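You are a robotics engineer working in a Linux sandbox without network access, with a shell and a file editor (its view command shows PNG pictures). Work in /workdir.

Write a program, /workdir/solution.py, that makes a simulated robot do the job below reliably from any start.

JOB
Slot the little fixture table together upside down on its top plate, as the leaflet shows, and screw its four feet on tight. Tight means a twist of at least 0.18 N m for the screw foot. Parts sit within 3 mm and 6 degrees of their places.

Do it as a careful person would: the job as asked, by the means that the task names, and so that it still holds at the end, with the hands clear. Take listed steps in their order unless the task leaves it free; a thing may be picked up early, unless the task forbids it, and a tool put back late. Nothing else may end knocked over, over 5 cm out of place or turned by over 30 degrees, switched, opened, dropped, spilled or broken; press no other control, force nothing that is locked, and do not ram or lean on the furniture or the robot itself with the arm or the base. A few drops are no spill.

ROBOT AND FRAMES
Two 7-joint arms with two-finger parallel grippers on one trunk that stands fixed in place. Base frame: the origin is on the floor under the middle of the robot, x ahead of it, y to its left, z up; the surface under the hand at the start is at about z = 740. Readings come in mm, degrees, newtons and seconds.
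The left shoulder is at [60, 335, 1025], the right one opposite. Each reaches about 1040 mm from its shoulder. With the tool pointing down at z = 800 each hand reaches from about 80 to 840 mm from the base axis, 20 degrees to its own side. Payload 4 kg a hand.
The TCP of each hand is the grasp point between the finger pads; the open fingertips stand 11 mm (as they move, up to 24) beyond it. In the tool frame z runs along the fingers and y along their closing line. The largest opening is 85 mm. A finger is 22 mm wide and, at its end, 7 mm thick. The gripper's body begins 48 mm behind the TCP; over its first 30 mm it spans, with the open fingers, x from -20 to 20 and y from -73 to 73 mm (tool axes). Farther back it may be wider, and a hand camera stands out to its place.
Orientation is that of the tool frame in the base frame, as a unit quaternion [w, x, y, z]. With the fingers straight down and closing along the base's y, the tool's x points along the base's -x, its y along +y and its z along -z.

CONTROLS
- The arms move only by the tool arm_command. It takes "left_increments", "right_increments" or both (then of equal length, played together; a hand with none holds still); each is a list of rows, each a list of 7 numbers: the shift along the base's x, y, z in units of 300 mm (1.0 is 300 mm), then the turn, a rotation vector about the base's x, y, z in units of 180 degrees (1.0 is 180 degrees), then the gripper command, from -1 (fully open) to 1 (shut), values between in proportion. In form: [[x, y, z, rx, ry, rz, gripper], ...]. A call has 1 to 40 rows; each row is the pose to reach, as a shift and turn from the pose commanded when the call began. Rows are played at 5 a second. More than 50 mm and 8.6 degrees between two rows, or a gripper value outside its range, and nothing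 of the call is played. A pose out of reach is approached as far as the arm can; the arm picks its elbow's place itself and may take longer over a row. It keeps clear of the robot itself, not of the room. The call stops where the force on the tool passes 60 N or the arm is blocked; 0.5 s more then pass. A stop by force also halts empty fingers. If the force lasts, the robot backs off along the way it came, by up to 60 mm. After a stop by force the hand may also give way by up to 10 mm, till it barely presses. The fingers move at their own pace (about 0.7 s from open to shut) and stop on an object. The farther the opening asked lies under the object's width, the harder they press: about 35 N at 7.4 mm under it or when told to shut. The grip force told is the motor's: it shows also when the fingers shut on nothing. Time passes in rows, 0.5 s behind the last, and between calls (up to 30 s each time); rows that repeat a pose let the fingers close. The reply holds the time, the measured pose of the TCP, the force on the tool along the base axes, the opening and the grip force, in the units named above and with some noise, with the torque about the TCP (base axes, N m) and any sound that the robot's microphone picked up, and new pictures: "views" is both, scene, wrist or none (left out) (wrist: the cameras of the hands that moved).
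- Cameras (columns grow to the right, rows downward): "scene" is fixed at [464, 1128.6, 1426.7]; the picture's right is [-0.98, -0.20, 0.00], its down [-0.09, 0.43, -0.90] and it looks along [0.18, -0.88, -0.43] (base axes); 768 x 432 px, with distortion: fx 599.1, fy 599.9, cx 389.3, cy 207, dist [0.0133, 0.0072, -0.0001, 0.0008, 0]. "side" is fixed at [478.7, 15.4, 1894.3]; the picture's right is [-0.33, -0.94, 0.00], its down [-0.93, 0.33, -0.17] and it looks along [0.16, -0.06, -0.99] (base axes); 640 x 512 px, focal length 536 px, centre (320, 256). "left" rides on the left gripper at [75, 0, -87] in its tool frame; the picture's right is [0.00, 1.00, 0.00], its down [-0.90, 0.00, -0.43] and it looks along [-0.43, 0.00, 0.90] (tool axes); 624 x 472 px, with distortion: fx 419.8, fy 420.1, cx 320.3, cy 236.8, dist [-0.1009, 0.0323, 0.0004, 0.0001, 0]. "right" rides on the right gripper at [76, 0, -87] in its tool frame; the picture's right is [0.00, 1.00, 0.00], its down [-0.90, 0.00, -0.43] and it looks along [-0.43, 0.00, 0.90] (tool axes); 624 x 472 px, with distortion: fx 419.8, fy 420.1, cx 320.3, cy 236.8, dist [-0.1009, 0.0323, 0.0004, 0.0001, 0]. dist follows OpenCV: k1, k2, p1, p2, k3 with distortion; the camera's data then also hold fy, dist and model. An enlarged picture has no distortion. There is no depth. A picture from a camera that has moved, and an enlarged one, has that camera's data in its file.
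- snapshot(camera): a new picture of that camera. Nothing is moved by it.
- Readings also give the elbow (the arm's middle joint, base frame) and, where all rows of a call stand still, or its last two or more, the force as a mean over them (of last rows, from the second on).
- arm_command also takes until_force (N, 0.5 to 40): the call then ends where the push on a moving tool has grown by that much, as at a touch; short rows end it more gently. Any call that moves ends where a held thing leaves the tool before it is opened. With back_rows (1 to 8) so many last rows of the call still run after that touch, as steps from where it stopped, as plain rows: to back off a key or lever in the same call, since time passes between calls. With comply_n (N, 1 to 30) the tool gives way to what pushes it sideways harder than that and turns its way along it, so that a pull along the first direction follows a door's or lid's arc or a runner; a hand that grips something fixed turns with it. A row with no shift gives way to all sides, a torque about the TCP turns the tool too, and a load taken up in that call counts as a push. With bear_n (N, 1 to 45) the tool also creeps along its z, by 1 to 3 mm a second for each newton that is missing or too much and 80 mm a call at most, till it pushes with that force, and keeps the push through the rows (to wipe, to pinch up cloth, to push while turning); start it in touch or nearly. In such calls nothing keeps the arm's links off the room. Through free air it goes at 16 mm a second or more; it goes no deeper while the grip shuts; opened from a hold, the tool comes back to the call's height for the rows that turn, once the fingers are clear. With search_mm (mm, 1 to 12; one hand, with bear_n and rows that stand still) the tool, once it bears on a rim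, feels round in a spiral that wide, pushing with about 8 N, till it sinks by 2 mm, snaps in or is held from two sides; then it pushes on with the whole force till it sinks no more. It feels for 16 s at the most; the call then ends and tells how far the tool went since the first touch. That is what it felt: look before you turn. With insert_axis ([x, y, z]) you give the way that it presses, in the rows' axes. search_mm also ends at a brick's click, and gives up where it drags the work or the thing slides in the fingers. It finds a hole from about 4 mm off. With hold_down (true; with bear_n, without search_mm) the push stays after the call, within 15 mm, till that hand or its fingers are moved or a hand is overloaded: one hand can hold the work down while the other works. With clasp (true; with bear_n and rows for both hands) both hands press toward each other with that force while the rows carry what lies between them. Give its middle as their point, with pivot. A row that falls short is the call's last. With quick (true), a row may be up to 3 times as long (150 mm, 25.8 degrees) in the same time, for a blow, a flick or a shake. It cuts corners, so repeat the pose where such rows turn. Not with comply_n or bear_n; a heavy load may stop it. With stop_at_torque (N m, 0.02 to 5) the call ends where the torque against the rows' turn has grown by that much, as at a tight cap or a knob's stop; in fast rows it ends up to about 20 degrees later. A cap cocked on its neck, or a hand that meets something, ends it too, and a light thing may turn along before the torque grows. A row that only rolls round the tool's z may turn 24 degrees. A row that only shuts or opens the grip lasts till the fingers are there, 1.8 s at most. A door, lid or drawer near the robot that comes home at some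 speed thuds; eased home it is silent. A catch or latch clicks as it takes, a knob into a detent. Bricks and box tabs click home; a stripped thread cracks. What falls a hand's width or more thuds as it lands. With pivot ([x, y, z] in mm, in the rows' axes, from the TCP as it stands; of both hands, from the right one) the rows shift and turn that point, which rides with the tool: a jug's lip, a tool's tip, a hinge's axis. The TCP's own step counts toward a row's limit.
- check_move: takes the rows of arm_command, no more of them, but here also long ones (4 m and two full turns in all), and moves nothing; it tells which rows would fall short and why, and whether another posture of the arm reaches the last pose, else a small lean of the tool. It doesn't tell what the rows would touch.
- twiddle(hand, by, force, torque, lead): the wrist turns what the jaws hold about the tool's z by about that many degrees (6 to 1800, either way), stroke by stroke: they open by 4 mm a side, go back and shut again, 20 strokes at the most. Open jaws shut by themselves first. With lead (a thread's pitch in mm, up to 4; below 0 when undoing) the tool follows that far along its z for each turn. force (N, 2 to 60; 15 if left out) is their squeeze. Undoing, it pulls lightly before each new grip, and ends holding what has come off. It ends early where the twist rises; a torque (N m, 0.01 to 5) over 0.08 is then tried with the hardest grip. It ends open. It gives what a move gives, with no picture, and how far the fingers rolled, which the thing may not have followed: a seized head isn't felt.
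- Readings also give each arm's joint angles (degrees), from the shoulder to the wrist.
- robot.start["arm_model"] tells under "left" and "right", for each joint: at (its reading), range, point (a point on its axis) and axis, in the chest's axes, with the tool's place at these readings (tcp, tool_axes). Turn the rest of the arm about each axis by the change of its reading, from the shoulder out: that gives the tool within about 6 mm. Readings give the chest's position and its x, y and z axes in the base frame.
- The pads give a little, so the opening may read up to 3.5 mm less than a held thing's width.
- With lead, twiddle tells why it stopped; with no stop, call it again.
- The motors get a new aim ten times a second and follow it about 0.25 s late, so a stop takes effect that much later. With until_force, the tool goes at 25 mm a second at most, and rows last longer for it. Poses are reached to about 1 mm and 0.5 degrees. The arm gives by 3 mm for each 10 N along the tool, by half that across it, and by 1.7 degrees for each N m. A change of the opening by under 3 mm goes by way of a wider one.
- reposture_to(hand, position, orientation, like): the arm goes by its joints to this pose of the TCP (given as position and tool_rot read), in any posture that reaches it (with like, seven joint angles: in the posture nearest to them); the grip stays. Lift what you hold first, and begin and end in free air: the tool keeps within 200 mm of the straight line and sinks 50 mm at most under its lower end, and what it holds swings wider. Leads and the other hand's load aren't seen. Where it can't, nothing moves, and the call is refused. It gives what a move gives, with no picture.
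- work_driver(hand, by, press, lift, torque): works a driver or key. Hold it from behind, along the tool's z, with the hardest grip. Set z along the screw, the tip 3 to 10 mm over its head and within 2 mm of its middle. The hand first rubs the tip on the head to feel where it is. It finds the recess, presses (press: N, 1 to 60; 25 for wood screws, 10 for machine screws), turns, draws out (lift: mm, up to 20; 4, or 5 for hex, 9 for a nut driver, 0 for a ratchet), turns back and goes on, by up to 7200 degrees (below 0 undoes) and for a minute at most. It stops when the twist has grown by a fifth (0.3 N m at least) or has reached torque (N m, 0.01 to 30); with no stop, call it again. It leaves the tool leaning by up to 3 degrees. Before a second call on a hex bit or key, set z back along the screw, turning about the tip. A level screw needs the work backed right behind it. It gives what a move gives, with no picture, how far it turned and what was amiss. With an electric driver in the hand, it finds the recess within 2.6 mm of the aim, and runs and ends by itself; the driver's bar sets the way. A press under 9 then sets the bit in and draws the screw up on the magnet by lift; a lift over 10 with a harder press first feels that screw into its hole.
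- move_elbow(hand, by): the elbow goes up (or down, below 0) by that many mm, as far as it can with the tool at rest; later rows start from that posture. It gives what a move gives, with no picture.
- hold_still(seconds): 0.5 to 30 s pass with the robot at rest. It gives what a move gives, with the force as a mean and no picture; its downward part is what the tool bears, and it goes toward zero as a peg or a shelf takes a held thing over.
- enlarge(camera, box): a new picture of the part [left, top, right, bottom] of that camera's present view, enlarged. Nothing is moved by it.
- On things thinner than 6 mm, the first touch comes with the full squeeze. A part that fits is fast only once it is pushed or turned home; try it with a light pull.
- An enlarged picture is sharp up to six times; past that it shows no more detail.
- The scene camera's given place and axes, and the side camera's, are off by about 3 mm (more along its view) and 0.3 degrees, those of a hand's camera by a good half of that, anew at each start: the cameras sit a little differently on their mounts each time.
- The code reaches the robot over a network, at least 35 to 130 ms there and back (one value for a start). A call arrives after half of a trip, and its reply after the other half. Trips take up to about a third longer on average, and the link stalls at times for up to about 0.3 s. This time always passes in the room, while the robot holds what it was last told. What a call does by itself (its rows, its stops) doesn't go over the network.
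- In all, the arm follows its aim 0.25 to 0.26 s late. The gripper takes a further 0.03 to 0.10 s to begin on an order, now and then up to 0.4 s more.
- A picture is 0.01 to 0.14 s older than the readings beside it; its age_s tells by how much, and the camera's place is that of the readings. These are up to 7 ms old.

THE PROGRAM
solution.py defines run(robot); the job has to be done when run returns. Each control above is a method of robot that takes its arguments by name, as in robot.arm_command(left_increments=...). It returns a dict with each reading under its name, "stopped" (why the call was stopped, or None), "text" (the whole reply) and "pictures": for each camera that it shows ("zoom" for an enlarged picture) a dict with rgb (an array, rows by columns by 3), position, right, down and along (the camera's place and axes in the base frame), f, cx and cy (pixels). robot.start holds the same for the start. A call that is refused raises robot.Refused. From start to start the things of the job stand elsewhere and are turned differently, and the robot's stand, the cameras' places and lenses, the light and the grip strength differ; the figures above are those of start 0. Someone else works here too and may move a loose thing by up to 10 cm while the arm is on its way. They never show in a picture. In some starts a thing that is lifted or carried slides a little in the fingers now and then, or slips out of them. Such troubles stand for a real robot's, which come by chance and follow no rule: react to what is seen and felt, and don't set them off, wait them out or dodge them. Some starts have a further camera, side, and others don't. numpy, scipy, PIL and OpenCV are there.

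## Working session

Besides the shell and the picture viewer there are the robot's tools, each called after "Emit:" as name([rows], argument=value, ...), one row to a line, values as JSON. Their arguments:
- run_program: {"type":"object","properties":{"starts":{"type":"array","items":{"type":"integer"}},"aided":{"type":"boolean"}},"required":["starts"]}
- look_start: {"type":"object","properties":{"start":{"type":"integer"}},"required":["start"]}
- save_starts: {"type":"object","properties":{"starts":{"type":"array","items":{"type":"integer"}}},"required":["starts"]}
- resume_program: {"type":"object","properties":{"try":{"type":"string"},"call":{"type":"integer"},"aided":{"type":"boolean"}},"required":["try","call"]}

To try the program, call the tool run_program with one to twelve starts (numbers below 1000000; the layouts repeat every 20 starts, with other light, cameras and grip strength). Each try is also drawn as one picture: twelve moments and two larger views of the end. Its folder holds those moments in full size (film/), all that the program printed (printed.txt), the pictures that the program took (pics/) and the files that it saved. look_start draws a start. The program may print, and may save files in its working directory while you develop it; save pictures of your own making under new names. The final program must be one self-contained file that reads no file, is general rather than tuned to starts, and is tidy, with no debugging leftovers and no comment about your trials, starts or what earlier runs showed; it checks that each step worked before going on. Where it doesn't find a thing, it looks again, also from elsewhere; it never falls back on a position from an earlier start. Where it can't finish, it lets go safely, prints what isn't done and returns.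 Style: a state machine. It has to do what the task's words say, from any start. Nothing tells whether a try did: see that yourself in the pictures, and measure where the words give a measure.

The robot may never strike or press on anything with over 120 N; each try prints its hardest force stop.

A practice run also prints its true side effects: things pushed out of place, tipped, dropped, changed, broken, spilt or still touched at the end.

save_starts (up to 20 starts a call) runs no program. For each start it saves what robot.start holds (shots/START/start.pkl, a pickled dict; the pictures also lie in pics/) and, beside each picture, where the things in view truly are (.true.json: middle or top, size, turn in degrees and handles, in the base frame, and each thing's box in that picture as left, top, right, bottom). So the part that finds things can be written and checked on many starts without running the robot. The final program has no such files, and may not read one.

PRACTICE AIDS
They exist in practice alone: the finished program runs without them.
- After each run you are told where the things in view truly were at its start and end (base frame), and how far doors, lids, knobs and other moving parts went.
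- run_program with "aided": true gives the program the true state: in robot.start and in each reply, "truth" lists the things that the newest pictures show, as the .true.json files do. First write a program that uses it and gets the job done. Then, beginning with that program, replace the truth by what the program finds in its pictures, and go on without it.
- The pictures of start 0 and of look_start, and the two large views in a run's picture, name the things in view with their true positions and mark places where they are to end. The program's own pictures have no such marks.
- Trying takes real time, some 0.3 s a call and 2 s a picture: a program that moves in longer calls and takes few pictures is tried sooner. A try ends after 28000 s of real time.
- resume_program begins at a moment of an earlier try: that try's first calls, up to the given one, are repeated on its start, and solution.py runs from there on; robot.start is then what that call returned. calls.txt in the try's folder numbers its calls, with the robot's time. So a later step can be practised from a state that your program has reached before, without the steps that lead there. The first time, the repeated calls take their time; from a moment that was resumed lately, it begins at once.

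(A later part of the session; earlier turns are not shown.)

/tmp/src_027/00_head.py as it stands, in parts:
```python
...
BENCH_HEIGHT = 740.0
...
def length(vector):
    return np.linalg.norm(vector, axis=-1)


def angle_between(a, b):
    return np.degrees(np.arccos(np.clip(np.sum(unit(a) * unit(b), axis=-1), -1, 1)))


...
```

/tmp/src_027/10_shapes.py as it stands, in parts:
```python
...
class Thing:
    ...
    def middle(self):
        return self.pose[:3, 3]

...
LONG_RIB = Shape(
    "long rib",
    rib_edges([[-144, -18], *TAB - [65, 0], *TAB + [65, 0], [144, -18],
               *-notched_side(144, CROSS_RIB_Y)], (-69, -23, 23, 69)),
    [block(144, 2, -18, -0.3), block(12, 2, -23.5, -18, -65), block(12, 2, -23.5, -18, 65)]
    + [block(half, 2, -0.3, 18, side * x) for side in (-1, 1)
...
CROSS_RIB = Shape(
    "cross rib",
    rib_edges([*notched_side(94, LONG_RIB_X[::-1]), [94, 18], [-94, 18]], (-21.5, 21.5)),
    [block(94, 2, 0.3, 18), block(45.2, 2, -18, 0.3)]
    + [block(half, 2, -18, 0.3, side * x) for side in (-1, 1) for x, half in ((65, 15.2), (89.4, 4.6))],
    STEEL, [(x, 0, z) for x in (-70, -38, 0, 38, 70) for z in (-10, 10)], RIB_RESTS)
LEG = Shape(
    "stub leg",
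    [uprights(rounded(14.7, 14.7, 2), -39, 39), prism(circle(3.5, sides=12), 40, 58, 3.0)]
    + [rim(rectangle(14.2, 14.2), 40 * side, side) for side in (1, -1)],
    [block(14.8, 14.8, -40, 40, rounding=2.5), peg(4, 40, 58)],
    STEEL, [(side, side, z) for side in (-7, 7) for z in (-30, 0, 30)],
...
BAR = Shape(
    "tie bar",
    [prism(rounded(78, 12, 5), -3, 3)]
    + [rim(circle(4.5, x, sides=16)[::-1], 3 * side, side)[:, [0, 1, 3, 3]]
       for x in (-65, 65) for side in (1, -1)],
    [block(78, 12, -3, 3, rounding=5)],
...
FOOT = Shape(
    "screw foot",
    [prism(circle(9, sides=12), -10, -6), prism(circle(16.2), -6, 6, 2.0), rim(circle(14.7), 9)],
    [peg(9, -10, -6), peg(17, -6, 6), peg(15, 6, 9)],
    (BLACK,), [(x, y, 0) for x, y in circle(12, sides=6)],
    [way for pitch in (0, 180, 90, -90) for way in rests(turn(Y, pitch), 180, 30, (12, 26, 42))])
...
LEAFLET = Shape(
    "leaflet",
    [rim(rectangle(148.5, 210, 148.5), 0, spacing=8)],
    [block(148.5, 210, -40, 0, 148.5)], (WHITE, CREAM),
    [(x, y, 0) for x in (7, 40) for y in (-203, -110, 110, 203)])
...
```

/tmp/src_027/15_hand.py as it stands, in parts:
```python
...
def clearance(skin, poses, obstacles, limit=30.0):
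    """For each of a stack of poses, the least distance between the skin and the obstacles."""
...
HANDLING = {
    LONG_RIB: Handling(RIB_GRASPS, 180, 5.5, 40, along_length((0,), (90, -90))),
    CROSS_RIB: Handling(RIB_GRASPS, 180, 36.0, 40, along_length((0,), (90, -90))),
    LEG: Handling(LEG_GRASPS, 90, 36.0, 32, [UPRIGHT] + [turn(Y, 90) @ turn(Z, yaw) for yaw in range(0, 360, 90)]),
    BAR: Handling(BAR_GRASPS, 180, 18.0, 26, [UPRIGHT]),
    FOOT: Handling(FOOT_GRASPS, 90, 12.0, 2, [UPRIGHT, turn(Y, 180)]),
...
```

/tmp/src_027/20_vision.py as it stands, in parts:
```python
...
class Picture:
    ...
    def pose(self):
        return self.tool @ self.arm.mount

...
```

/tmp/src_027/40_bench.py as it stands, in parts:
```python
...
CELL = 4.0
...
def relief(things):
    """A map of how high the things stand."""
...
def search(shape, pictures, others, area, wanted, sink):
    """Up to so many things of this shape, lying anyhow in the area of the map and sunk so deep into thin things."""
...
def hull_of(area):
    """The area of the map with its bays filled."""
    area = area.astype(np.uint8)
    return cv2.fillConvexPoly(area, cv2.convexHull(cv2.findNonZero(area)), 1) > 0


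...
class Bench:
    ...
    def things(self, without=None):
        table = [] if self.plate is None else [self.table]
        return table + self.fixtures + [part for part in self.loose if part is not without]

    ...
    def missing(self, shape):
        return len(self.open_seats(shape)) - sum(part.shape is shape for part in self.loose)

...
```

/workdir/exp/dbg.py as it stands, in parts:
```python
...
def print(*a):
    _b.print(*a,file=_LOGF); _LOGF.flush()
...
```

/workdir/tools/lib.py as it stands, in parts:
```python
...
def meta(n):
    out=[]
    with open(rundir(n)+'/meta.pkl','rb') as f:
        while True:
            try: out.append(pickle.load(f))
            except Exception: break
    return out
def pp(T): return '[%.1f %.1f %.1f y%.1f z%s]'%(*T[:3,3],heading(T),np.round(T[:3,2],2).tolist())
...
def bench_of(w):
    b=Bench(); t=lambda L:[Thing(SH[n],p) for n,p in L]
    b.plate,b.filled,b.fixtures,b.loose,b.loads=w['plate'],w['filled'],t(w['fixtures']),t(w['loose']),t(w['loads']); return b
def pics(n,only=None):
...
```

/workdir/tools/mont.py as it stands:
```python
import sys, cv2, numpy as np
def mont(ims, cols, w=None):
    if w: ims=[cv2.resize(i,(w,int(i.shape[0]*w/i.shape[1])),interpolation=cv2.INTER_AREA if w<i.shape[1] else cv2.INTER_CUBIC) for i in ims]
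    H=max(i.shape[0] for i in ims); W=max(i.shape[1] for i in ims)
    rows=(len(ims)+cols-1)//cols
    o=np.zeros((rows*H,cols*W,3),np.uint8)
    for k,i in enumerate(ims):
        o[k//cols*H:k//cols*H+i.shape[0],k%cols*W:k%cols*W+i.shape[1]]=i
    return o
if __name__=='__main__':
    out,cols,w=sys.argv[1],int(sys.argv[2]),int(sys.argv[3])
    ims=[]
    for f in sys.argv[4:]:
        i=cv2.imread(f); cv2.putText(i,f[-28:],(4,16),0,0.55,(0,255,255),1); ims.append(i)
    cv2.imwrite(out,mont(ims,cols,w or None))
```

```bash
cd /workdir; cat exp/dbg.py exp/stress.py tools/lib.py tools/stock tools/e.py tools/crop
```

```text
# ================= development only
import pickle as _pickle, time as _time, builtins as _b, traceback as _tb, os as _os, resource as _res
np.set_printoptions(suppress=True, precision=1, linewidth=200)
_T0=_time.time(); _LOGF=open('log.txt','w'); _N=[2]; _META=open('meta.pkl','wb'); _J=[None]; _TRUTH=[None]
def print(*a):
    _b.print(*a,file=_LOGF); _LOGF.flush()
def pp(T):
    t=angle_between(T[:3,2],Z)
    return '[%.1f %.1f %.1f y%.0f'%(*T[:3,3],heading(T))+(' t%.0f>%.0f]'%(t,np.degrees(np.arctan2(T[1,2],T[0,2]))) if t>.5 else ']')
def _dump(*a): _pickle.dump(a,_META); _META.flush()
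def _wrap(owner,name):
    def deco(f):
        old=getattr(owner,name)
        def new(*a,**k): return f(old,*a,**k)
        new.__name__=name; setattr(owner,name,new)
    return deco
@_wrap(Rig,'call')
def _(old,self,control,**a):
    _N[0]+=1; s=old(self,control,**a); r=self.readings
    h=a.get('hand') or ('left' if 'left_increments' in a else 'right')
    extra=[l[:260].replace("; the commanded pose now lies on the row's line, as far along as the tool got",'').replace('the force on the tool changed by as much as was asked','touch').replace('; the commanded pose is now the measured one','') for l in r['text'].split('\n') if not l.startswith(('left_','right_','chest','t:','truth')) and 'joints allow' not in l]
    if control=='move_elbow': extra=[]
    o={k:(len(v) if 'incr' in k else v) for k,v in a.items() if k not in('hand','position','orientation','like','insert_axis')}
    A=self.arms[h=='right']
    print('   #%d'%_N[0],h[0],'t%.0f'%r['t'],' '.join('%s=%s'%('n' if 'incr' in k else k[:6],v) for k,v in o.items()),np.array(r[h+'_position']),'F',np.rint(r[h+'_force']).astype(int),'Tz',r[h+'_torque'][2],'w',r[h+'_grip_width'],'J',np.rint(r[h+'_joint angles']).astype(int),'s%d'%A.swivel,*extra)
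    _dump('call',_N[0],{k:v for k,v in r.items() if k not in('pictures','text')})
    return s
@_wrap(Mover,'clear_way')
def _(old,self,arm,goal,o):
    r=old(arm,goal,o)
    if r is None: print('  WARN no way',arm.name,pp(arm.aim),pp(goal))
    return r
@_wrap(Mover,'unwind')
def _(old,self,arm):
    if _N[0]>40: print('  WARN unwind',arm.name,arm.joints.round())
    old(self,arm)
@_wrap(Arm,'picture')
def _(old,self,*a,**k):
    _N[0]+=1; p=old(self,*a,**k)
    if p is None: return p
    p.n=_N[0]
    cv2.imwrite('p%d.jpg'%p.n,p.rgb[:,:,::-1],[cv2.IMWRITE_JPEG_QUALITY,96,cv2.IMWRITE_JPEG_SAMPLING_FACTOR,0x111111])
    _dump('pic',p.n,dict(arm=self.name,f=p.focal,cx=p.centre[0]+.5,cy=p.centre[1]+.5,pose=p.pose,wood=self.wood,hands=[(a.width,a.pose) for a in (self,self.other)],world=_world(),truth=_TRUTH[0]))
    print('   #%d'%p.n,self.name[0],'picture')
    return p
def _world():
    j=_J[0]; b=j.bench; t=lambda L:[(x.shape.name,x.pose) for x in L]
    return dict(plate=b.plate,filled=b.filled,fixtures=t(b.fixtures),loose=t(b.loose),loads=t([a.load for a in j.arms if a.held]))
def _state(name):
    @_wrap(Job,name)
    def _(old,self):
        _J[0]=self
        print('STATE',name,'#%d'%_N[0],'seat',self.seat,'t%.0f real%.0f cpu%.0f mem%d'%(self.rig.readings['t'],_time.time()-_T0,_time.process_time(),_res.getrusage(0).ru_maxrss/1000))
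        _dump('state',_N[0],dict(name=name,world=_world(),ground=self.bench.inland.astype(np.float16) if name=='choose' else None,home=self.home,slack=self.slack_foot,arms=[(a.mount,a.wood,a.opening,a.aim) for a in self.arms],spot=self.trouble_spot))
        if _stop(self,name): raise SystemExit
        r=old(self)
        if name=='survey':
            for t in self.bench.things(): print('  thing',t.shape.name,pp(t.pose))
        if name=='make_room' and r.__name__=='drag': print('  PLAN drag',self.planner.part.shape.name,pp(self.planner.part.pose),self.transfer.arm.name,pp(self.transfer.tool),self.transfer.shifts[-1])
        if name in('choose','deliver','make_room') and self.transfer and r.__name__ in('fetch','set_down','hand_over'):
            t=self.transfer; P=self.planner.part
            print('  PLAN',P.shape.name,pp(P.pose),t.arm.name,'grasp',pp(t.grasp.pose),'c%.1f'%t.grasp.cost,'rest '+pp(t.rest) if t.rest is not None else 'MEET '+pp(t.meeting) if t.meeting is not None else 'seat')
        return r
for _n in 'make_room drag survey choose deliver draw_near push_back fetch hand_over set_down slot_in release start_thread tighten recover lay_down finish'.split(): _state(_n)
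_S=[]
_fit=fit
def fit(*a,**k):
    r=_fit(*a,**k); _S.append(r); return r
def _sup(): return ' '.join('%.2f'%s for _,s in _S[-6:])
@_wrap(Bench,'follow_table')
def _(old,self,*a,**k):
    _S.clear(); p=self.plate; r=old(self,*a,**k); print('  table',r,_sup(),pp(self.plate) if r else '',step_between(p,self.plate)[[0,1,5]] if p is not None else ''); return r
@_wrap(Bench,'follow_part')
def _(old,self,part,*a,**k):
    _S.clear(); p=part.pose; r=old(self,part,*a,**k); print('  part',part.shape.name,r,_sup(),step_between(p,part.pose)); return r
@_wrap(Bench,'is_seated')
def _(old,self,n,*a,**k):
    _S.clear(); r=old(self,n,*a,**k); print('  seated',n,r,_sup(),step_between(self.plate@SEATS[n].pose,_S[-1][0]) if _S else ''); return r
@_wrap(Job,'measure_hold')
def _(old,self,arm,*a,**k):
    _S.clear(); p=arm.held.pose
    try: old(self,arm,*a,**k)
    finally: print('  hold',_sup(),step_between(p,arm.held.pose))
@_wrap(Job,'align_cameras')
def _(old,self,*a,**k):
    m=[x.mount for x in self.arms]; r=old(self,*a,**k); print('  mounts',*[np.round(step_between(p,x.mount),2).tolist() for p,x in zip(m,self.arms)],pp(self.bench.plate)); return r
def _stop(job,name): return False
def _prepare(job): pass
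def run(robot):
    class Spy:
        def __getattr__(s,n): return getattr(robot,n)
        def check_move(s,**k):
            r=robot.check_move(**k); _N[0]+=1
            if 'short' in r['text']: print('  WARN check',r['text'].split('\n')[0][-200:].split('(',1)[-1][:90])
            return r
        def enlarge(s,**k):
            r=robot.enlarge(**k); _TRUTH[0]=r.get('truth'); return r
    j=None
    try:
        j=Job(Spy()); _J[0]=j; _prepare(j); j.run()
    except SystemExit: pass
    except Exception: print(_tb.format_exc()); _b.print(_tb.format_exc()[-600:])
    _b.print('filled',len(j.bench.filled),'setbacks',j.setbacks,'t',j.rig.readings['t'],'real %.0f cpu %.0f'%(_time.time()-_T0,_time.process_time()))
_search=search; _po=polished; _C=[]
def polished(shape,pose,score,pictures,others):
    p,s=_po(shape,pose,score,pictures,others); _C.append([p,score,s]); return p,s
_op=opacity
def opacity(t,*a):
    r=_op(t,*a)
    for c in _C:
        if c[0] is t.pose: c.append(r)
    return r
def search(shape,pictures,others,*a,**k):
    _C.clear(); L=_search(shape,pictures,others,*a,**k); f=lambda c:'%.2f>%.2f*%.2f'%(c[1],c[2],c[3]*steadiness(Thing(shape,c[0]),others))
    print('  SEARCH',shape.name,*['%s %s'%(pp(p.pose),f(min(_C,key=lambda c:length(c[0][:3,3]-p.middle)))) for p in L],'| next',*['(%d %d %s)'%(*c[0][:2,3],f(c)) for c in _C if all(length(c[0][:3,3]-p.middle)>15 for p in L)]); return L
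MOST_SETBACKS=8

_DROPS={}
@_wrap(Job,'deliver')
def _(old,self):
    r=old(self)
    if not _DROPS:
        rng=_DROPS['rng']=np.random.default_rng(int(abs(self.home[:3,3].sum())*1e4)); _DROPS['at']={rng.integers(0,4),rng.integers(4,9),rng.integers(9,13),rng.integers(13,15),rng.integers(15,19)}
    if r.__name__ in('slot_in','start_thread') and self.seat in _DROPS['at']:
        _DROPS['at'].remove(self.seat); a=self.carrier; B=self.bench; sh=a.held.shape
        place=min(turns_of(sh,SEATS[self.seat].pose),key=lambda w:a.strain(B.plate@w@a.grasp.pose))
        goal=a.within_reach(raised(B.plate@place,HANDLING[sh].entry+HOVER)@inverse(a.held.pose)); self.mover.park(a.other)
        way=self.mover.clear_way(a,goal,self.mover.obstacles(a))
        if way:
            poses=[a.within_reach(p) for p in a.route(way,30.)]; poses=poses[:max(1,int(len(poses)*_DROPS['rng'].uniform(0,1.05)))]
            while len(poses)>1 and B.inland.take(cell_of(poses[-1][:3,3]))<70: poses.pop()
            a.play(a.route(poses)); print('  DROP',sh.name,pp(a.load.pose)); a.held=None; a.grip(a.grasp.opening); a.lift(40); a.grip(0); raise Setback('test drop')
    return r
import pickle,sys,os,glob,json,time,types
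W='/workdir/'
for f in sorted(glob.glob(W+'src/*.py')): exec(compile(open(f).read(),f,'exec'))
np.set_printoptions(suppress=True, precision=2, linewidth=200)
sys.path.insert(0,W+'tools')
from mont import mont
SH={s.name:s for s in (LONG_RIB,CROSS_RIB,LEG,BAR,FOOT,LONG_RACK,CROSS_RACK,LEAFLET)}
def rundir(n): return glob.glob(W+'runs/%03d_*'%n)[0] if isinstance(n,int) else W+'runs/%03d_start%d'%n if isinstance(n,tuple) else n
def meta(n):
    out=[]
    with open(rundir(n)+'/meta.pkl','rb') as f:
        while True:
            try: out.append(pickle.load(f))
            except Exception: break
    return out
def pp(T): return '[%.1f %.1f %.1f y%.1f z%s]'%(*T[:3,3],heading(T),np.round(T[:3,2],2).tolist())
def drawn(pic,things,others=(),scale=1,colour=(0,0,255)):
    im=cv2.resize(pic.rgb[:,:,::-1],None,fx=scale,fy=scale,interpolation=cv2.INTER_CUBIC)
    for t in things:
        e=pic.edges_shown(t,[o for o in [*things,*others] if o is not t])
        for u in pic.project(carry(t.pose,e[:,0])): cv2.circle(im,tuple(np.rint((u+.5)*scale-.5).astype(int)),0 if scale==1 else 1,colour,-1)
    return im
def show(ims,cols=2,w=None): cv2.imwrite(W+'v/a.png',mont(ims,cols,w))
def bench_of(w):
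    b=Bench(); t=lambda L:[Thing(SH[n],p) for n,p in L]
    b.plate,b.filled,b.fixtures,b.loose,b.loads=w['plate'],w['filled'],t(w['fixtures']),t(w['loose']),t(w['loads']); return b
def pics(n,only=None):
    "pictures; mount and wood are those of the last picture loaded of each arm"
    out={}; arms={s:types.SimpleNamespace(name=s,mount=None,wood=WOOD_RGB) for s in ('left','right')}
    arms['left'].other,arms['right'].other=arms['right'],arms['left']
    for kind,k,d in meta(n):
        if kind=='pic' and (only is None or k in only):
            a=arms[d['arm']]; (a.width,a.pose),(w,p)=d['hands']; a.other.hand=Thing(hand_shape(w),p); a.mount=inverse(a.pose)@d['pose']; a.wood=d.get('wood',WOOD_RGB)
            d['rgb']=cv2.imread(rundir(n)+'/p%d.jpg'%k)[:,:,::-1].copy()
            p=out[k]=Picture(d,a); p.n=k; p.truth=d.get('truth')
            if 'world' in d: p.bench=bench_of(d['world'])
    return out
PAL=np.array([[80,0,80],[90,140,190],[60,160,40],[0,0,220],[0,0,0],[130,130,130],[255,255,255],[180,255,255]],np.uint8)
def truth(start): return json.load(open(W+'shots/%d/pics/000_scene.true.json'%(start%20)))['things']
def fake_arms(run):
    "arms good for planning"
    rd=next(d for k,n,d in meta(run) if k=='call'); rig=types.SimpleNamespace(readings=rd); arms=[]
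    for name,side in (('left',1),('right',-1)):
        a=Arm.__new__(Arm); a.rig,a.name,a.side=rig,name,side; a.shoulder=np.array([60,335.*side,1025])+np.array(rd['chest position'])-[0,0,1025]; a.held=None; arms.append(a)
    rig.arms=tuple(arms); return rig.arms
def tool_at(rd,h):
    T=shift(*rd[h+'_position']); T[:3,:3]=Rotation.from_quat(np.roll(rd[h+'_tool_rot'],-1)).as_matrix(); return T
#!/usr/bin/env python3
"stock RUN:START ... : redo the first survey offline"
exec(open('/workdir/tools/lib.py').read())
_s=open(W+'exp/dbg.py').read(); exec(_s[_s.index('_search=search'):]); pp=lambda T:'[%d %d t%d]'%(*T[:2,3],angle_between(T[:3,2],Z))
for a in sys.argv[1:]:
    r,s=map(int,a.split(':')); M=meta((r,s)); end=min([n for k,n,d in M if k=='state' and d['name']=='choose']+[999])
    P=list(pics((r,s),range(end+1)).values()); arms=[P[0].arm,P[0].arm.other]; t=time.time()
    for a in arms: a.wood=wood_colour([p for p in P if p.arm is a])
    B=Bench(); B.plate=find_board(PLATE,P,[])[0]
    for _ in range(4): B.plate=calibrate(arms,B.plate,P[:20],[])
    B.take_stock(P)
    out=[]; t_=lambda L:[(x.shape.name,x.pose) for x in L]
    for q in truth(s):
        c=[p for p in B.loose if p.shape.name==q['name']]
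        d=min([length(carry(p.pose,[0,0,9*(p.shape is LEG)-2.75*(p.shape is LONG_RIB)])-q['centre']) for p in c]+[999])
        if d>3: out.append('%s@%s off %.0f'%(q['name'],q['centre'],d))
    if len(B.loose)==19: pickle.dump(dict(plate=B.plate,filled=B.filled,fixtures=t_(B.fixtures),loose=t_(B.loose),loads=[],ground=B.inland),open(W+'worlds/%d.pkl'%(s%20),'wb'))
    print(r,s,'%.0fs'%(time.time()-t),'missing',[B.missing(x) for x in HANDLING],out)
import re,sys
def sub(f,a,b,n=1):
    p='/workdir/'+('src/'+f if '/' not in f else f); import glob; p=glob.glob(p+'*')[0]; s=open(p).read()
    assert s.count(a)>=1,(f,a)
    assert n==0 or s.count(a)==n,(f,a,s.count(a))
    open(p,'w').write(s.replace(a,b))
def between(f,a,z,b):
    "replace from a up to (not including) z"
    import glob; p=glob.glob('/workdir/src/'+f+'*')[0]; s=open(p).read()
    assert s.count(a)==1,(f,a,s.count(a)); i=s.index(a); j=s.index(z,i+1) if z else len(s)
    open(p,'w').write(s[:i]+b+s[j:])
#!/usr/bin/env python3
"crop RUN START x y z [first last]: crops round a point, with worlds/N drawn"
exec(open('/workdir/tools/lib.py').read())
r,s,*c=map(int,sys.argv[1:]); M=meta((r,s)); end=min([n for k,n,d in M if k=='state' and d['name']=='choose']+[999])
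P=pics((r,s),range(*c[3:5]) if c[3:] else range(end+1)); c=np.array(c[:3],float); ims=[]
for n,p in P.items():
    if p.shows(c[None])[0]:
        h=int(float(os.environ.get("R",65))*p.focal/length(p.eye-c)); u=p.project(c).astype(int); im=cv2.copyMakeBorder(p.rgb[:,:,::-1],h,h,h,h,0)[u[1]:u[1]+2*h,u[0]:u[0]+2*h]; im=cv2.resize(im,(312,312)); cv2.putText(im,str(n),(4,20),0,.7,(0,255,255),2); ims.append(im)
show(ims[-4:],4)
```

```bash
cd /workdir; for s in 19 13 27 34 9 46; do echo "== $s"; grep -E "DROP|SEARCH|STATE survey|Setback" runs/027_start$s/log.txt | grep -v "test drop" | awk 'NR>5' | cut -c1-150 | head -34; done
```

```text
== 19
  SEARCH stub leg [511.1 -181.2 754.8 y5 t90>162] 0.76>0.76*1.00 | next
  SEARCH stub leg [511.5 -181.3 754.8 y135 t90>162] 0.74>0.74*1.00 | next
  DROP long rib [670.2 186.9 830.9 y-9]
STATE survey #408 seat 3 t583 real842 cpu181 mem419
  SEARCH long rib [670.8 186.0 789.2 y171] 0.85>0.85*1.00 [702.6 -60.8 765.3 y90 t1>37] 0.79>0.79*0.89 [667.9 -60.7 765.3 y90 t1>39] 0.78>0.78*0.89 | 
  DROP cross rib [623.5 -219.6 869.3 y-0]
STATE survey #509 seat 4 t719 real1200 cpu308 mem660
  SEARCH cross rib [623.2 -218.3 758.0 y-0] 0.85>0.85*0.65 | next (535 -43 0.64>0.93*0.85) (536 -108 0.52>0.84*0.54)
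  DROP stub leg [692.1 -202.4 857.1 y-90]
STATE survey #733 seat 9 t1001 real1789 cpu408 mem660
  SEARCH stub leg [682.6 -255.0 766.8 y-91 t90>-123] 0.77>0.77*1.00 | next (556 -99 0.51>0.59*0.49)
  SEARCH screw foot [718.4 -597.2 750.0 y150] 0.84>0.84*1.00 | next (679 8 0.45>0.54*0.60) (545 1 0.39>0.51*0.66)
  DROP tie bar [752.4 -313.5 870.4 y76 t1>-47]
STATE survey #945 seat 13 t1284 real2245 cpu479 mem660
  SEARCH tie bar [744.3 -311.5 755.0 y88] 0.47>0.88*1.00 | next
STATE survey #1038 seat 14 t1421 real2467 cpu517 mem660
  SEARCH tie bar [779.6 -208.0 751.2 y91 t6>107] 0.89>0.89*1.00 | next
  DROP screw foot [682.3 164.1 874.1 y-60]
STATE survey #1251 seat 16 t1770 real2972 cpu558 mem660
  SEARCH screw foot [687.1 166.4 762.0 y59] 0.83>0.83*1.00 | next (717 -596 0.65>0.88*0.77) (547 -4 0.48>0.61*0.70)
== 13
STATE survey #311 seat 2 t442 real718 cpu181 mem414
  SEARCH long rib [635.8 203.1 791.1 y149 t88>-121] 0.90>0.90*1.00 [715.6 40.6 764.5 y90 t8>-1] 0.51>0.65*1.00 | next (678 41 0.53>0.68*0.41) (709 58 
  SEARCH long rib [635.8 203.2 791.4 y149 t89>-121] 0.89>0.89*1.00 [715.7 40.6 764.4 y90 t8>-2] 0.39>0.66*1.00 | next (680 34 0.58>0.64*0.65)
  DROP cross rib [632.7 -127.6 868.4 y0]
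STATE survey #580 seat 6 t800 real1878 cpu564 mem586
  SEARCH cross rib [633.5 -127.5 758.0 y1] 0.56>0.79*1.00 | next (582 67 0.60>0.84*0.54) (546 38 0.48>0.79*0.78)
  DROP stub leg [620.1 484.6 842.1 y-91]
STATE survey #784 seat 10 t1061 real2377 cpu666 mem587
  SEARCH stub leg [620.6 484.4 780.0 y-0] 0.83>0.83*1.00 | next (566 84 0.65>0.65*0.61) (572 -16 0.61>0.64*0.47)
  DROP tie bar [738.0 -199.8 869.9 y69 t1>72]
STATE survey #949 seat 13 t1274 real2705 cpu711 mem587
  SEARCH tie bar [737.5 -193.7 755.0 y78] 0.84>0.84*1.00 | next (724 -205 0.38>0.41*1.00)
  DROP screw foot [620.1 260.9 831.5 y15]
STATE survey #1188 seat 16 t1648 real3207 cpu759 mem587
  SEARCH screw foot [623.0 269.4 762.0 y34] 0.78>0.78*1.00 | next (687 92 0.56>0.58*0.80) (564 96 0.47>0.58*0.81)
== 27
  SEARCH long rib [603.6 -51.9 752.2 y99 t91>9] 0.93>0.93*1.00 | next (648 -109 0.66>0.74*1.00) (649 -144 0.41>0.58*1.00)
  DROP cross rib [678.0 -302.3 830.0 y0]
STATE survey #554 seat 8 t748 real1114 cpu236 mem595
  SEARCH cross rib | next (547 -91 0.56>0.82*0.46)
  SEARCH cross rib | next (511 -102 0.57>0.81*0.63) (534 -157 0.51>0.63*0.66)
Setback: no cross rib is to be seen.
STATE survey #648 seat 8 t861 real1650 cpu428 mem601
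  SEARCH cross rib | next (514 -72 0.64>0.75*0.86)
  SEARCH cross rib | next (597 -224 0.63>0.68*0.60) (515 -91 0.50>0.64*0.62)
Setback: no cross rib is to be seen.
STATE survey #745 seat 8 t1009 real2147 cpu634 mem610
  SEARCH cross rib | next (530 -157 0.57>0.67*0.58)
  SEARCH cross rib | next
Setback: no cross rib is to be seen.
STATE survey #840 seat 8 t1155 real2640 cpu832 mem643
  SEARCH cross rib | next (597 -224 0.62>0.65*0.73)
  SEARCH cross rib | next (598 -121 0.53>0.62*0.67) (597 -225 0.54>0.66*0.50)
Setback: no cross rib is to be seen.
STATE survey #936 seat 8 t1302 real3164 cpu1069 mem643
  SEARCH cross rib | next
  SEARCH cross rib | next (515 -73 0.59>0.74*0.50)
Setback: no cross rib is to be seen.
STATE survey #1031 seat 8 t1448 real3471 cpu1248 mem643
  SEARCH cross rib | next (599 -216 0.60>0.60*0.52) (644 -56 0.63>0.76*0.37)
  SEARCH cross rib | next
Setback: no cross rib is to be seen.
STATE survey #1125 seat 8 t1592 real3803 cpu1439 mem643
  SEARCH cross rib | next (530 -158 0.64>0.66*0.56) (515 -100 0.59>0.73*0.47) (512 -75 0.57>0.79*0.42)
  SEARCH cross rib | next (597 -221 0.58>0.66*0.50) (535 -158 0.51>0.66*0.47)
Setback: no cross rib is to be seen.
== 34
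  DROP long rib [662.6 239.7 869.4 y0]
STATE survey #436 seat 3 t623 real882 cpu215 mem489
  SEARCH stub leg [659.1 399.6 754.8 y-116 t90>110] 0.78>0.78*1.00 | next (655 -176 0.47>0.53*0.65)
  SEARCH stub leg [659.3 399.3 754.8 y-130 t90>110] 0.77>0.77*0.98 | next (655 -176 0.47>0.53*0.65)
Setback: the cross rib slipped out of the right hand.
STATE survey #549 seat 4 t801 real1209 cpu309 mem489
  SEARCH long rib [642.6 -108.5 769.3 y90] 0.78>0.78*1.00 [679.5 -119.8 767.8 y90 t7>-178] 0.54>0.74*0.94 | next (517 -116 0.48>0.55*0.68)
  SEARCH stub leg [658.8 398.9 754.8 y59 t90>110] 0.81>0.81*1.00 | next (534 -158 0.54>0.59*0.58) (657 -153 0.50>0.52*0.58)
  SEARCH long rib [677.5 -119.9 769.3 y90] 0.51>0.66*1.00 | next (641 -102 0.51>0.67*0.53)
  SEARCH stub leg [659.0 399.0 754.8 y81 t90>110] 0.79>0.79*1.00 | next (660 -161 0.46>0.47*0.68)
  DROP cross rib [593.6 -207.9 871.6 y0]
STATE survey #756 seat 5 t1102 real2238 cpu674 mem631
  SEARCH cross rib | next (644 -130 0.66>0.73*0.68) (545 -150 0.58>0.74*0.92) (595 -222 0.67>0.72*0.67)
  SEARCH stub leg [658.5 399.8 754.8 y78 t90>110] 0.80>0.80*1.00 | next (530 -164 0.57>0.59*0.56) (659 -60 0.54>0.54*0.55)
  SEARCH cross rib | next (547 -156 0.63>0.69*0.70)
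  SEARCH stub leg [658.7 399.4 754.8 y159 t90>110] 0.78>0.78*1.00 | next
Setback: the cross rib does not go into its seat.
Setback: the cross rib does not go into its seat.
Setback: there is no place for the cross rib.
Setback: there is no place for the cross rib.
Setback: there is no place for the cross rib.
STATE survey #1023 seat 5 t1520 real3424 cpu1020 mem631
  SEARCH cross rib | next (595 -221 0.50>0.56*0.86) (643 -105 0.63>0.65*0.62) (545 -149 0.54>0.71*0.93) (595 -225 0.48>0.54*0.74)
  SEARCH stub leg [658.9 399.2 754.8 y49 t90>110] 0.82>0.82*1.00 | next (524 -183 0.41>0.54*0.84)
  SEARCH cross rib [595.2 -211.2 782.0 y0 t29>90] 0.57>0.76*1.00 | next (643 -94 0.66>0.67*0.57) (545 -76 0.61>0.80*0.80) (527 -152 0.49>0.51*0.62)
  SEARCH stub leg [659.0 399.1 754.8 y53 t90>110] 0.80>0.80*1.00 | next (527 -164 0.50>0.59*0.59)
Setback: the right hand has not got hold of the cross rib.
STATE survey #1146 seat 5 t1700 real3988 cpu1379 mem631
  SEARCH cross rib [595.5 -217.2 789.0 y0 t72>90] 0.55>0.56*0.94 | next (646 -89 0.67>0.68*0.63) (548 -135 0.48>0.65*0.75)
  SEARCH stub leg [659.4 399.9 754.8 y45 t90>110] 0.76>0.76*1.00 | next
  SEARCH cross rib [595.2 -213.5 784.1 y0 t38>90] 0.55>0.64*1.00 | next (643 -77 0.66>0.69*0.44) (545 -149 0.54>0.68*0.55)
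  SEARCH stub leg [659.3 399.5 754.8 y155 t90>110] 0.76>0.76*0.98 | next
Setback: the cross rib does not go into its seat.
Setback: the cross rib does not go into its seat.
== 9
STATE survey #244 seat 1 t361 real606 cpu158 mem400
  SEARCH stub leg [892.7 344.4 754.8 y-162 t90>-1] 0.70>0.74*1.00 [595.5 520.0 754.8 y126 t90>112] 0.71>0.72*1.00 | next
  SEARCH stub leg [893.1 345.0 754.8 y129 t90>-1] 0.65>0.71*1.00 [595.7 519.7 754.8 y-113 t90>112] 0.70>0.70*1.00 | next
  DROP long rib [626.4 151.8 827.5 y-41]
STATE survey #429 seat 3 t640 real945 cpu271 mem400
  SEARCH long rib [614.7 149.3 770.2 y148 t86>59] 0.89>0.89*1.00 | next
  SEARCH stub leg [893.0 344.8 754.8 y-157 t90>-1] 0.79>0.79*1.00 [595.2 520.1 754.8 y170 t90>112] 0.72>0.72*1.00 | next
  SEARCH long rib [614.7 149.3 770.2 y148 t86>59] 0.88>0.88*1.00 | next
  SEARCH stub leg [893.1 345.1 754.8 y142 t90>-1] 0.64>0.73*1.00 [595.6 519.6 754.8 y137 t90>112] 0.68>0.68*1.00 | next
  DROP cross rib [632.4 -318.6 868.2 y-0]
STATE survey #628 seat 5 t927 real1874 cpu574 mem576
  SEARCH cross rib [633.5 -337.8 769.6 y-0 t91>-90] 0.90>0.90*1.00 | next (594 23 0.69>0.80*0.44) (723 3 0.72>0.83*0.48)
  SEARCH stub leg [595.0 519.6 754.8 y8 t90>112] 0.74>0.74*1.00 | next (578 8 0.58>0.66*0.36)
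  SEARCH cross rib [633.2 -337.7 769.8 y-0 t91>-90] 0.89>0.89*1.00 | next (558 -55 0.62>0.77*0.61)
  SEARCH stub leg [893.0 343.9 754.8 y-43 t90>-1] 0.73>0.73*1.00 [595.3 519.4 754.8 y152 t90>112] 0.72>0.72*1.00 | next (576 -97 0.57>0.59*0.52)
  SEARCH cross rib [633.2 -337.7 769.8 y-0 t91>-90] 0.89>0.89*1.00 | next (558 -55 0.62>0.77*0.61)
  SEARCH stub leg [595.3 519.4 754.8 y152 t90>112] 0.72>0.72*1.00 [893.3 344.7 754.8 y70 t90>-1] 0.66>0.68*1.00 | next (576 -97 0.57>0.59*0.52)
  DROP stub leg [583.9 343.7 857.4 y22]
STATE survey #961 seat 10 t1402 real3263 cpu1123 mem637
  SEARCH stub leg [662.7 361.4 766.8 y-35 t90>9] 0.74>0.74*1.00 [893.3 344.4 754.8 y-28 t90>-1] 0.70>0.72*1.00 [595.3 519.4 754.8 y132 t90>112] 0.68>0
  SEARCH stub leg [662.9 361.6 766.8 y-97 t90>10] 0.75>0.75*1.00 [893.3 345.0 754.8 y11 t90>-1] 0.63>0.72*1.00 [595.6 519.7 754.8 y-129 t90>112] 0.69>
Setback: the stub leg slipped out of the left hand.
STATE survey #1194 seat 12 t1744 real3651 cpu1240 mem637
  SEARCH stub leg | next (576 -64 0.72>0.72*0.67) (638 104 0.63>0.70*0.60) (578 45 0.67>0.71*0.59)
  SEARCH stub leg | next (577 50 0.61>0.68*0.55) (579 -45 0.61>0.70*0.50)
Setback: no stub leg is to be seen.
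STATE survey #1289 seat 12 t1861 real3862 cpu1329 mem637
  SEARCH stub leg | next (575 16 0.66>0.67*0.66) (576 -63 0.73>0.73*0.57) (635 111 0.54>0.67*0.62)
  SEARCH stub leg | next (575 28 0.63>0.71*0.64) (574 -68 0.70>0.72*0.59)
Setback: no stub leg is to be seen.
STATE survey #1378 seat 12 t2001 real4087 cpu1416 mem637
  SEARCH stub leg | next (577 30 0.72>0.72*0.54) (576 -44 0.64>0.72*0.60) (638 101 0.53>0.68*0.51)
  SEARCH stub leg | next (576 -51 0.65>0.73*0.60) (637 112 0.59>0.60*0.49) (577 34 0.58>0.68*0.55)
Setback: no stub leg is to be seen.
== 46
STATE survey #137 seat 0 t208 real411 cpu110 mem419
  SEARCH screw foot [616.2 -73.7 749.0 y178 t180>-21] 0.83>0.83*1.00 | next
Setback: the screw foot slipped out of the right hand.
STATE survey #244 seat 0 t354 real585 cpu131 mem419
  SEARCH screw foot [771.7 -56.5 756.0 y26] 0.79>0.79*1.00 | next (587 612 0.55>0.80*0.91)
  DROP long rib [712.2 307.7 869.3 y-13]
STATE survey #475 seat 2 t638 real853 cpu160 mem419
  SEARCH long rib [698.0 250.0 746.6 y173 t101>83] 0.89>0.89*1.00 [655.5 89.2 765.2 y90] 0.81>0.81*0.96 [689.6 52.6 769.5 y90] 0.62>0.64*0.97 | next (
  SEARCH long rib [698.0 250.1 746.5 y173 t102>83] 0.88>0.88*1.00 [690.1 88.5 764.3 y90] 0.85>0.85*0.99 | next
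STATE survey #555 seat 2 t780 real1663 cpu463 mem676
  SEARCH long rib [775.2 234.0 745.9 y165 t101>75] 0.88>0.88*0.99 [655.5 89.4 766.3 y90] 0.78>0.78*1.00 [690.1 88.8 766.3 y90] 0.80>0.80*0.89 | next (
  DROP cross rib [608.3 -43.7 819.1 y0]
STATE survey #756 seat 4 t1036 real2229 cpu616 mem676
  SEARCH long rib [690.0 89.7 767.1 y90 t1>-81] 0.78>0.78*0.94 [655.2 89.6 766.0 y90 t1>-43] 0.74>0.74*0.87 | next (526 90 0.61>0.82*0.52)
  SEARCH cross rib | next (654 99 0.70>0.76*0.58)
  SEARCH long rib [655.2 89.4 764.8 y90 t1>-1] 0.77>0.77*0.79 | next (690 89 0.63>0.76*0.51)
  SEARCH cross rib | next (659 110 0.73>0.73*0.64)
Setback: the long rib slipped out of the left hand.
STATE survey #888 seat 0 t1221 real3269 cpu1122 mem676
  SEARCH long rib [690.1 89.1 764.3 y90] 0.81>0.81*0.96 | next
  SEARCH cross rib [607.8 -43.0 764.0 y-1] 0.77>0.77*0.96 | next
Setback: the stub leg slipped out of the left hand.
STATE survey #1094 seat 9 t1490 real3701 cpu1293 mem676
  SEARCH stub leg [672.1 632.1 780.0 y16] 0.87>0.87*1.00 | next (544 132 0.65>0.65*0.66) (541 32 0.65>0.71*0.65)
  DROP stub leg [589.4 515.8 857.2 y34]
STATE survey #1199 seat 10 t1634 real3898 cpu1344 mem676
  SEARCH stub leg | next (543 142 0.68>0.80*0.53) (676 146 0.59>0.64*0.53) (666 27 0.63>0.73*0.50)
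  SEARCH stub leg | next (541 47 0.68>0.71*0.47)
Setback: the stub leg slipped out of the left hand.
STATE survey #1334 seat 11 t1830 real4189 cpu1432 mem676
  SEARCH stub leg [869.6 571.0 780.0 y26] 0.86>0.86*1.00 | next (543 16 0.66>0.66*0.71) (545 143 0.69>0.73*0.57) (672 52 0.62>0.62*0.63)
  SEARCH stub leg | next (602 -27 0.56>0.64*0.78) (539 24 0.61>0.64*0.66) (543 111 0.55>0.60*0.55)
Setback: no stub leg is to be seen.
STATE survey #1462 seat 12 t2018 real4427 cpu1527 mem676
```

```bash
cd /workdir; cat > exp/mkcases.py <<'E'
exec(open('/workdir/tools/lib.py').read())
import re
cases=[]
for d in sorted(glob.glob(W+'runs/02[4-9]_start*')+glob.glob(W+'runs/03[0-9]_start*')):
    r,s=map(int,re.findall(r'(\d+)_start(\d+)',d)[0]); M=meta((r,s)); S=[(n,x) for k,n,x in M if k=='state']
    for i,(n,x) in enumerate(S[:-1]):
        if x['name']=='survey' and n>5 and S[i+1][1]['name']=='choose':
            m,y=S[i+1]; B0,B1=bench_of(x['world']),bench_of(y['world'])
            new=[p for p in B1.loose if all(q.shape is not p.shape or length(q.middle-p.middle)>6 for q in B0.loose)]
            miss=[sh.name for sh in HANDLING if B1.missing(sh)]
            print((r,s,n,m),len(B1.filled),[(p.shape.name,p.middle.round().astype(int).tolist(),int(angle_between(p.pose[:3,2],Z))) for p in new],miss)
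E
python3 exp/mkcases.py
```

```text
(24, 22, 794, 852) 16 [('screw foot', [863, -560, 750], 0)] []
(24, 27, 604, 662) 14 [('tie bar', [904, -371, 749], 32)] []
(24, 27, 662, 718) 14 [] []
(24, 27, 718, 774) 14 [] []
(24, 27, 774, 832) 14 [] []
(24, 27, 832, 888) 14 [] []
(24, 27, 888, 945) 14 [] []
(24, 27, 945, 1003) 14 [] []
(24, 34, 198, 336) 0 [('stub leg', [669, 80, 762], 81)] []
(24, 34, 458, 537) 0 [('long rib', [665, 148, 773], 89)] []
(24, 34, 606, 688) 2 [] []
(24, 34, 688, 764) 2 [] []
(24, 34, 764, 840) 2 [] []
(24, 34, 840, 916) 1 [('long rib', [678, -109, 769], 0)] []
(24, 34, 946, 1030) 2 [] []
(24, 34, 1030, 1126) 2 [] []
(24, 34, 1126, 1208) 2 [] []
(24, 38, 808, 886) 16 [('screw foot', [546, -481, 750], 0)] []
(24, 46, 269, 327) 2 [] []
(24, 46, 726, 780) 14 [('tie bar', [916, -184, 743], 0)] []
(24, 46, 780, 835) 14 [] []
(24, 46, 835, 889) 14 [] []
(24, 46, 889, 943) 14 [] []
(24, 46, 943, 1001) 14 [] []
(24, 46, 1001, 1055) 14 [] []
(24, 46, 1055, 1111) 14 [] []
(27, 13, 311, 389) 1 [('long rib', [636, 203, 791], 88), ('long rib', [716, 41, 764], 7)] []
(27, 13, 580, 639) 6 [('cross rib', [634, -128, 758], 0)] []
(27, 13, 784, 836) 10 [('stub leg', [621, 484, 780], 0)] []
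(27, 13, 949, 1005) 13 [('tie bar', [738, -194, 755], 0)] []
(27, 13, 1188, 1246) 16 [('screw foot', [623, 269, 762], 0)] []
(27, 19, 115, 184) 0 [('stub leg', [512, -181, 755], 89)] []
(27, 19, 408, 464) 3 [('long rib', [671, 186, 789], 0)] []
(27, 19, 509, 567) 4 [('cross rib', [623, -218, 758], 0)] []
(27, 19, 733, 790) 9 [('stub leg', [683, -255, 767], 89), ('screw foot', [718, -597, 750], 0)] []
(27, 19, 945, 1002) 13 [('tie bar', [744, -312, 755], 0)] []
(27, 19, 1038, 1098) 14 [('tie bar', [780, -208, 751], 6)] []
(27, 19, 1251, 1308) 16 [('screw foot', [687, 166, 762], 0)] []
(27, 27, 253, 309) 2 [('long rib', [604, -52, 752], 91)] []
(27, 27, 554, 648) 8 [] ['cross rib']
(27, 27, 648, 745) 8 [] ['cross rib']
(27, 27, 745, 840) 8 [] ['cross rib']
(27, 27, 840, 936) 8 [] ['cross rib']
(27, 27, 936, 1031) 8 [] ['cross rib']
(27, 27, 1031, 1125) 8 [] ['cross rib']
(27, 27, 1125, 1221) 8 [] ['cross rib']
(27, 34, 436, 512) 3 [('long rib', [662, 238, 778], 0)] []
(27, 34, 549, 641) 2 [('cross rib', [634, -455, 774], 0), ('long rib', [643, -109, 769], 0), ('long rib', [677, -120, 769], 0)] []
(27, 34, 756, 871) 5 [] ['cross rib']
(27, 34, 1023, 1137) 5 [('cross rib', [595, -211, 782], 28)] ['cross rib']
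(27, 34, 1146, 1269) 5 [('cross rib', [595, -213, 784], 38)] ['cross rib']
(27, 34, 1455, 1568) 5 [] ['cross rib']
(27, 46, 137, 195) 0 [('screw foot', [616, -74, 749], 180)] []
(27, 46, 244, 301) 0 [('screw foot', [772, -56, 756], 0)] []
(27, 46, 475, 545) 2 [('long rib', [698, 250, 746], 101)] []
(27, 46, 555, 614) 1 [('long rib', [775, 234, 746], 100), ('long rib', [690, 89, 766], 0)] []
(27, 46, 756, 874) 3 [('long rib', [690, 90, 767], 1)] ['cross rib']
(27, 46, 888, 944) 5 [] []
(27, 46, 1094, 1152) 9 [('stub leg', [672, 632, 780], 0)] []
(27, 46, 1199, 1290) 10 [] ['stub leg']
(27, 46, 1334, 1434) 11 [('stub leg', [870, 571, 780], 0)] ['stub leg']
(27, 46, 1462, 1561) 12 [] ['stub leg']
(27, 46, 1561, 1654) 12 [] ['stub leg']
(27, 46, 1654, 1748) 12 [] ['stub leg']
(27, 46, 1748, 1841) 12 [] ['stub leg']
(27, 46, 1841, 1934) 12 [] ['stub leg']
(27, 46, 1934, 2027) 12 [] ['stub leg']
(27, 46, 2027, 2121) 12 [] ['stub leg']
(27, 9, 244, 341) 1 [('long rib', [683, 254, 778], 0)] []
(27, 9, 429, 527) 3 [('long rib', [615, 149, 770], 85)] []
(27, 9, 628, 760) 5 [('cross rib', [633, -338, 770], 90)] []
(27, 9, 961, 1072) 10 [('stub leg', [663, 362, 767], 90)] []
(27, 9, 1194, 1289) 12 [] ['stub leg']
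(27, 9, 1289, 1378) 12 [] ['stub leg']
(27, 9, 1378, 1471) 12 [] ['stub leg']
(27, 9, 1471, 1583) 12 [] ['stub leg']
(27, 9, 1583, 1676) 12 [] ['stub leg']
(27, 9, 1676, 1769) 12 [] ['stub leg']
(27, 9, 1769, 1862) 12 [] ['stub leg']
```

```bash
cd /workdir; cat > exp/bm.py <<'E'
"bm.py i j ..: offline search benchmark"
exec(open('/workdir/tools/lib.py').read())
CASES=[(27,27,554,648,CROSS_RIB,678,-264,756),(27,27,745,840,CROSS_RIB,678,-264,756),(27,34,756,871,CROSS_RIB,595,-206,764),(27,46,756,874,CROSS_RIB,608,-43,764),
(27,9,1194,1289,LEG,853,338,762),(27,9,1289,1378,LEG,853,338,762),(27,13,580,639,CROSS_RIB,634,-128,758),(27,19,509,567,CROSS_RIB,623,-218,758),
(27,9,628,760,CROSS_RIB,633,-338,770),(27,27,253,309,LONG_RIB,604,-52,752),(27,13,311,389,LONG_RIB,636,203,791),(27,46,475,545,LONG_RIB,698,250,746),
(27,9,429,527,LONG_RIB,615,149,770),(24,34,458,537,LONG_RIB,665,148,773),(27,19,945,1002,BAR,744,-312,755),(27,19,1038,1098,BAR,780,-208,751),(24,27,604,662,BAR,904,-371,749),
(24,34,198,336,LEG,669,80,762),(27,19,733,790,LEG,683,-255,767),(27,46,137,195,FOOT,616,-74,749),(27,19,1251,1308,FOOT,687,166,762),(27,34,1023,1137,CROSS_RIB,595,-211,782)]
def load(i,count=18):
    r,s,a,b,shape,*at=CASES[i]; at=np.array(at,float); S={n:x for k,n,x in meta((r,s)) if k=='state' and (n==a and x['name']=='survey' or n==b and x['name']=='choose')}
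    B0,B=bench_of(S[a]['world']),bench_of(S[b]['world']); B.filled=B0.filled; B.inland=S[b]['ground'].astype(float)
    if B.inland.max()<2: B.inland=CELL*ndimage.distance_transform_edt(B.inland>0)+25*B.inland
    B.loose=[p for p in B.loose if not (p.shape is shape and length(p.middle-at)<20) and not (p.shape is LONG_RIB and clearance(p.shape.spine,p.pose,[B.table])[0]<0)]
    P=list(pics((r,s),range(a,b)).values())[:count]
    area=hull_of(B.inland>8)&(relief([t for t in B.fixtures if t.shape is LEAFLET])==BENCH_HEIGHT)
    return shape,at,B,P,area
if __name__=='__main__':
    _bp=best_poses; _po=polished
    def best_poses(*a,**k):
        t=time.process_time(); L=_bp(*a,**k); info.append('bp %.0fs rank %s/%d'%(time.process_time()-t,[k for k,p in enumerate(L) if length(p[:3,3]-at)<20][:3],len(L))); return L
    def polished(shape,pose,score,*a):
        p,s=_po(shape,pose,score,*a); info.append('%s%.2f>%.2f'%('*'*int(length(p[:3,3]-at)<15),score,s)); return p,s
    for i in eval(sys.argv[1]):
        shape,at,B,P,area=load(i); info=[]; t=time.process_time()
        L=search(shape,P,B.things(),area,1,int(os.environ.get('SINK',0)))
        print(i,shape.name,len(P),'%.0fs'%(time.process_time()-t),'OK' if L and length(L[0].middle-at)<13 else 'WRONG' if L else 'none',*[pp(x.pose) for x in L],*info,flush=True)
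E
cat > tools/bm <<'E'
#!/bin/bash
# bm 'list' : search benchmark on two cores
export OMP_NUM_THREADS=1 OPENBLAS_NUM_THREADS=1
python3 /workdir/exp/bm.py "list($1)[::2]" > /tmp/bm0 2>&1 &
python3 /workdir/exp/bm.py "list($1)[1::2]" > /tmp/bm1 2>&1; wait; sort -n /tmp/bm0 /tmp/bm1
E
chmod +x tools/bm; time tools/bm 'range(22)'
```

```text
Still running in the background as job /tmp/bash_jobs.1000/36aa5da5b0c2 (pid 10603).
```

```bash
cat /tmp/bash_jobs.1000/36aa5da5b0c2/stdout | cut -c1-190
```

```text
0 cross rib 18 67s none bp 50s rank []/22 0.56>0.69 0.59>0.61
1 cross rib 18 75s none bp 53s rank []/22 0.64>0.64 0.55>0.61 0.57>0.71
2 cross rib 18 93s none bp 59s rank []/22 0.67>0.72 0.59>0.77 0.67>0.72
3 cross rib 18 78s none bp 60s rank []/22 0.68>0.69
4 stub leg 18 27s none bp 17s rank []/22 0.70>0.72 0.61>0.63 0.59>0.60
5 stub leg 18 23s none bp 17s rank []/22 0.63>0.72 0.72>0.76
6 cross rib 15 60s none bp 54s rank []/22 0.61>0.85
7 cross rib 15 66s OK [623.0 -218.4 758.0 y-0.1 z[-0.0, -0.0, 1.0]] bp 57s rank [5]/22 *0.72>0.86 0.64>0.73
8 cross rib 18 75s OK [633.5 -337.8 769.6 y-0.2 z[-0.0, -1.0, -0.02]] bp 65s rank [0]/22 *0.90>0.90 0.53>0.78 0.68>0.81
9 long rib 15 104s OK [603.7 -51.9 752.0 y99.1 z[0.99, 0.16, 0.01]] bp 77s rank [0, 1, 4]/22 *0.93>0.93 0.67>0.74 0.46>0.50
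10 long rib 18 134s OK [635.8 203.1 791.4 y148.7 z[-0.52, -0.86, 0.02]] bp 86s rank [0, 1]/22 *0.89>0.89 0.51>0.63 0.56>0.65
11 long rib 18 91s OK [697.9 250.0 746.5 y172.8 z[0.12, 0.97, -0.2]] bp 81s rank [0]/22 *0.89>0.89
12 long rib 18 88s OK [614.7 149.3 770.2 y148.2 z[0.51, 0.85, 0.08]] bp 79s rank [0, 12]/22 *0.89>0.89
13 long rib 18 98s OK [665.2 148.3 773.1 y-0.1 z[0.0, 1.0, 0.01]] bp 88s rank [0, 1, 2]/22 *0.91>0.91
14 tie bar 15 14s OK [744.2 -311.5 755.0 y88.0 z[-0.0, 0.0, 1.0]] bp 2s rank [0, 2, 5]/22 *0.88>0.88 0.49>0.51 *0.35>0.89
15 tie bar 15 14s OK [779.6 -208.0 751.3 y90.9 z[-0.02, 0.11, 0.99]] bp 1s rank [0, 1, 2]/22 *0.88>0.88 *0.40>0.47
16 tie bar 15 11s OK [903.8 -370.7 748.0 y90.3 z[0.54, 0.0, 0.84]] bp 1s rank [0, 1, 2]/22 *0.63>0.82 *0.56>0.66 *0.52>0.82
17 stub leg 18 37s OK [668.8 79.6 761.9 y93.1 z[0.55, 0.82, 0.15]] bp 28s rank [0, 1, 2]/22 *0.80>0.80 0.52>0.55
18 stub leg 15 27s OK [682.6 -255.1 766.8 y-110.2 z[-0.54, -0.84, 0.0]] bp 17s rank [7, 17]/22 *0.76>0.76 0.56>0.63
19 screw foot 15 6s OK [616.2 -73.8 749.0 y-31.3 z[0.0, 0.0, -1.0]] bp 1s rank [0, 1, 8]/22 *0.82>0.82 0.60>0.80 0.57>0.86
20 screw foot 15 7s OK [687.2 166.4 762.0 y59.0 z[-0.0, -0.0, 1.0]] bp 2s rank [0, 1]/22 *0.83>0.83 0.65>0.87 0.58>0.80
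21 cross rib 18 103s WRONG [545.5 -145.8 763.1 y90.2 z[0.11, -0.0, 0.99]] bp 66s rank [1, 16]/22 *0.50>0.57 0.67>0.68 0.54>0.72
```

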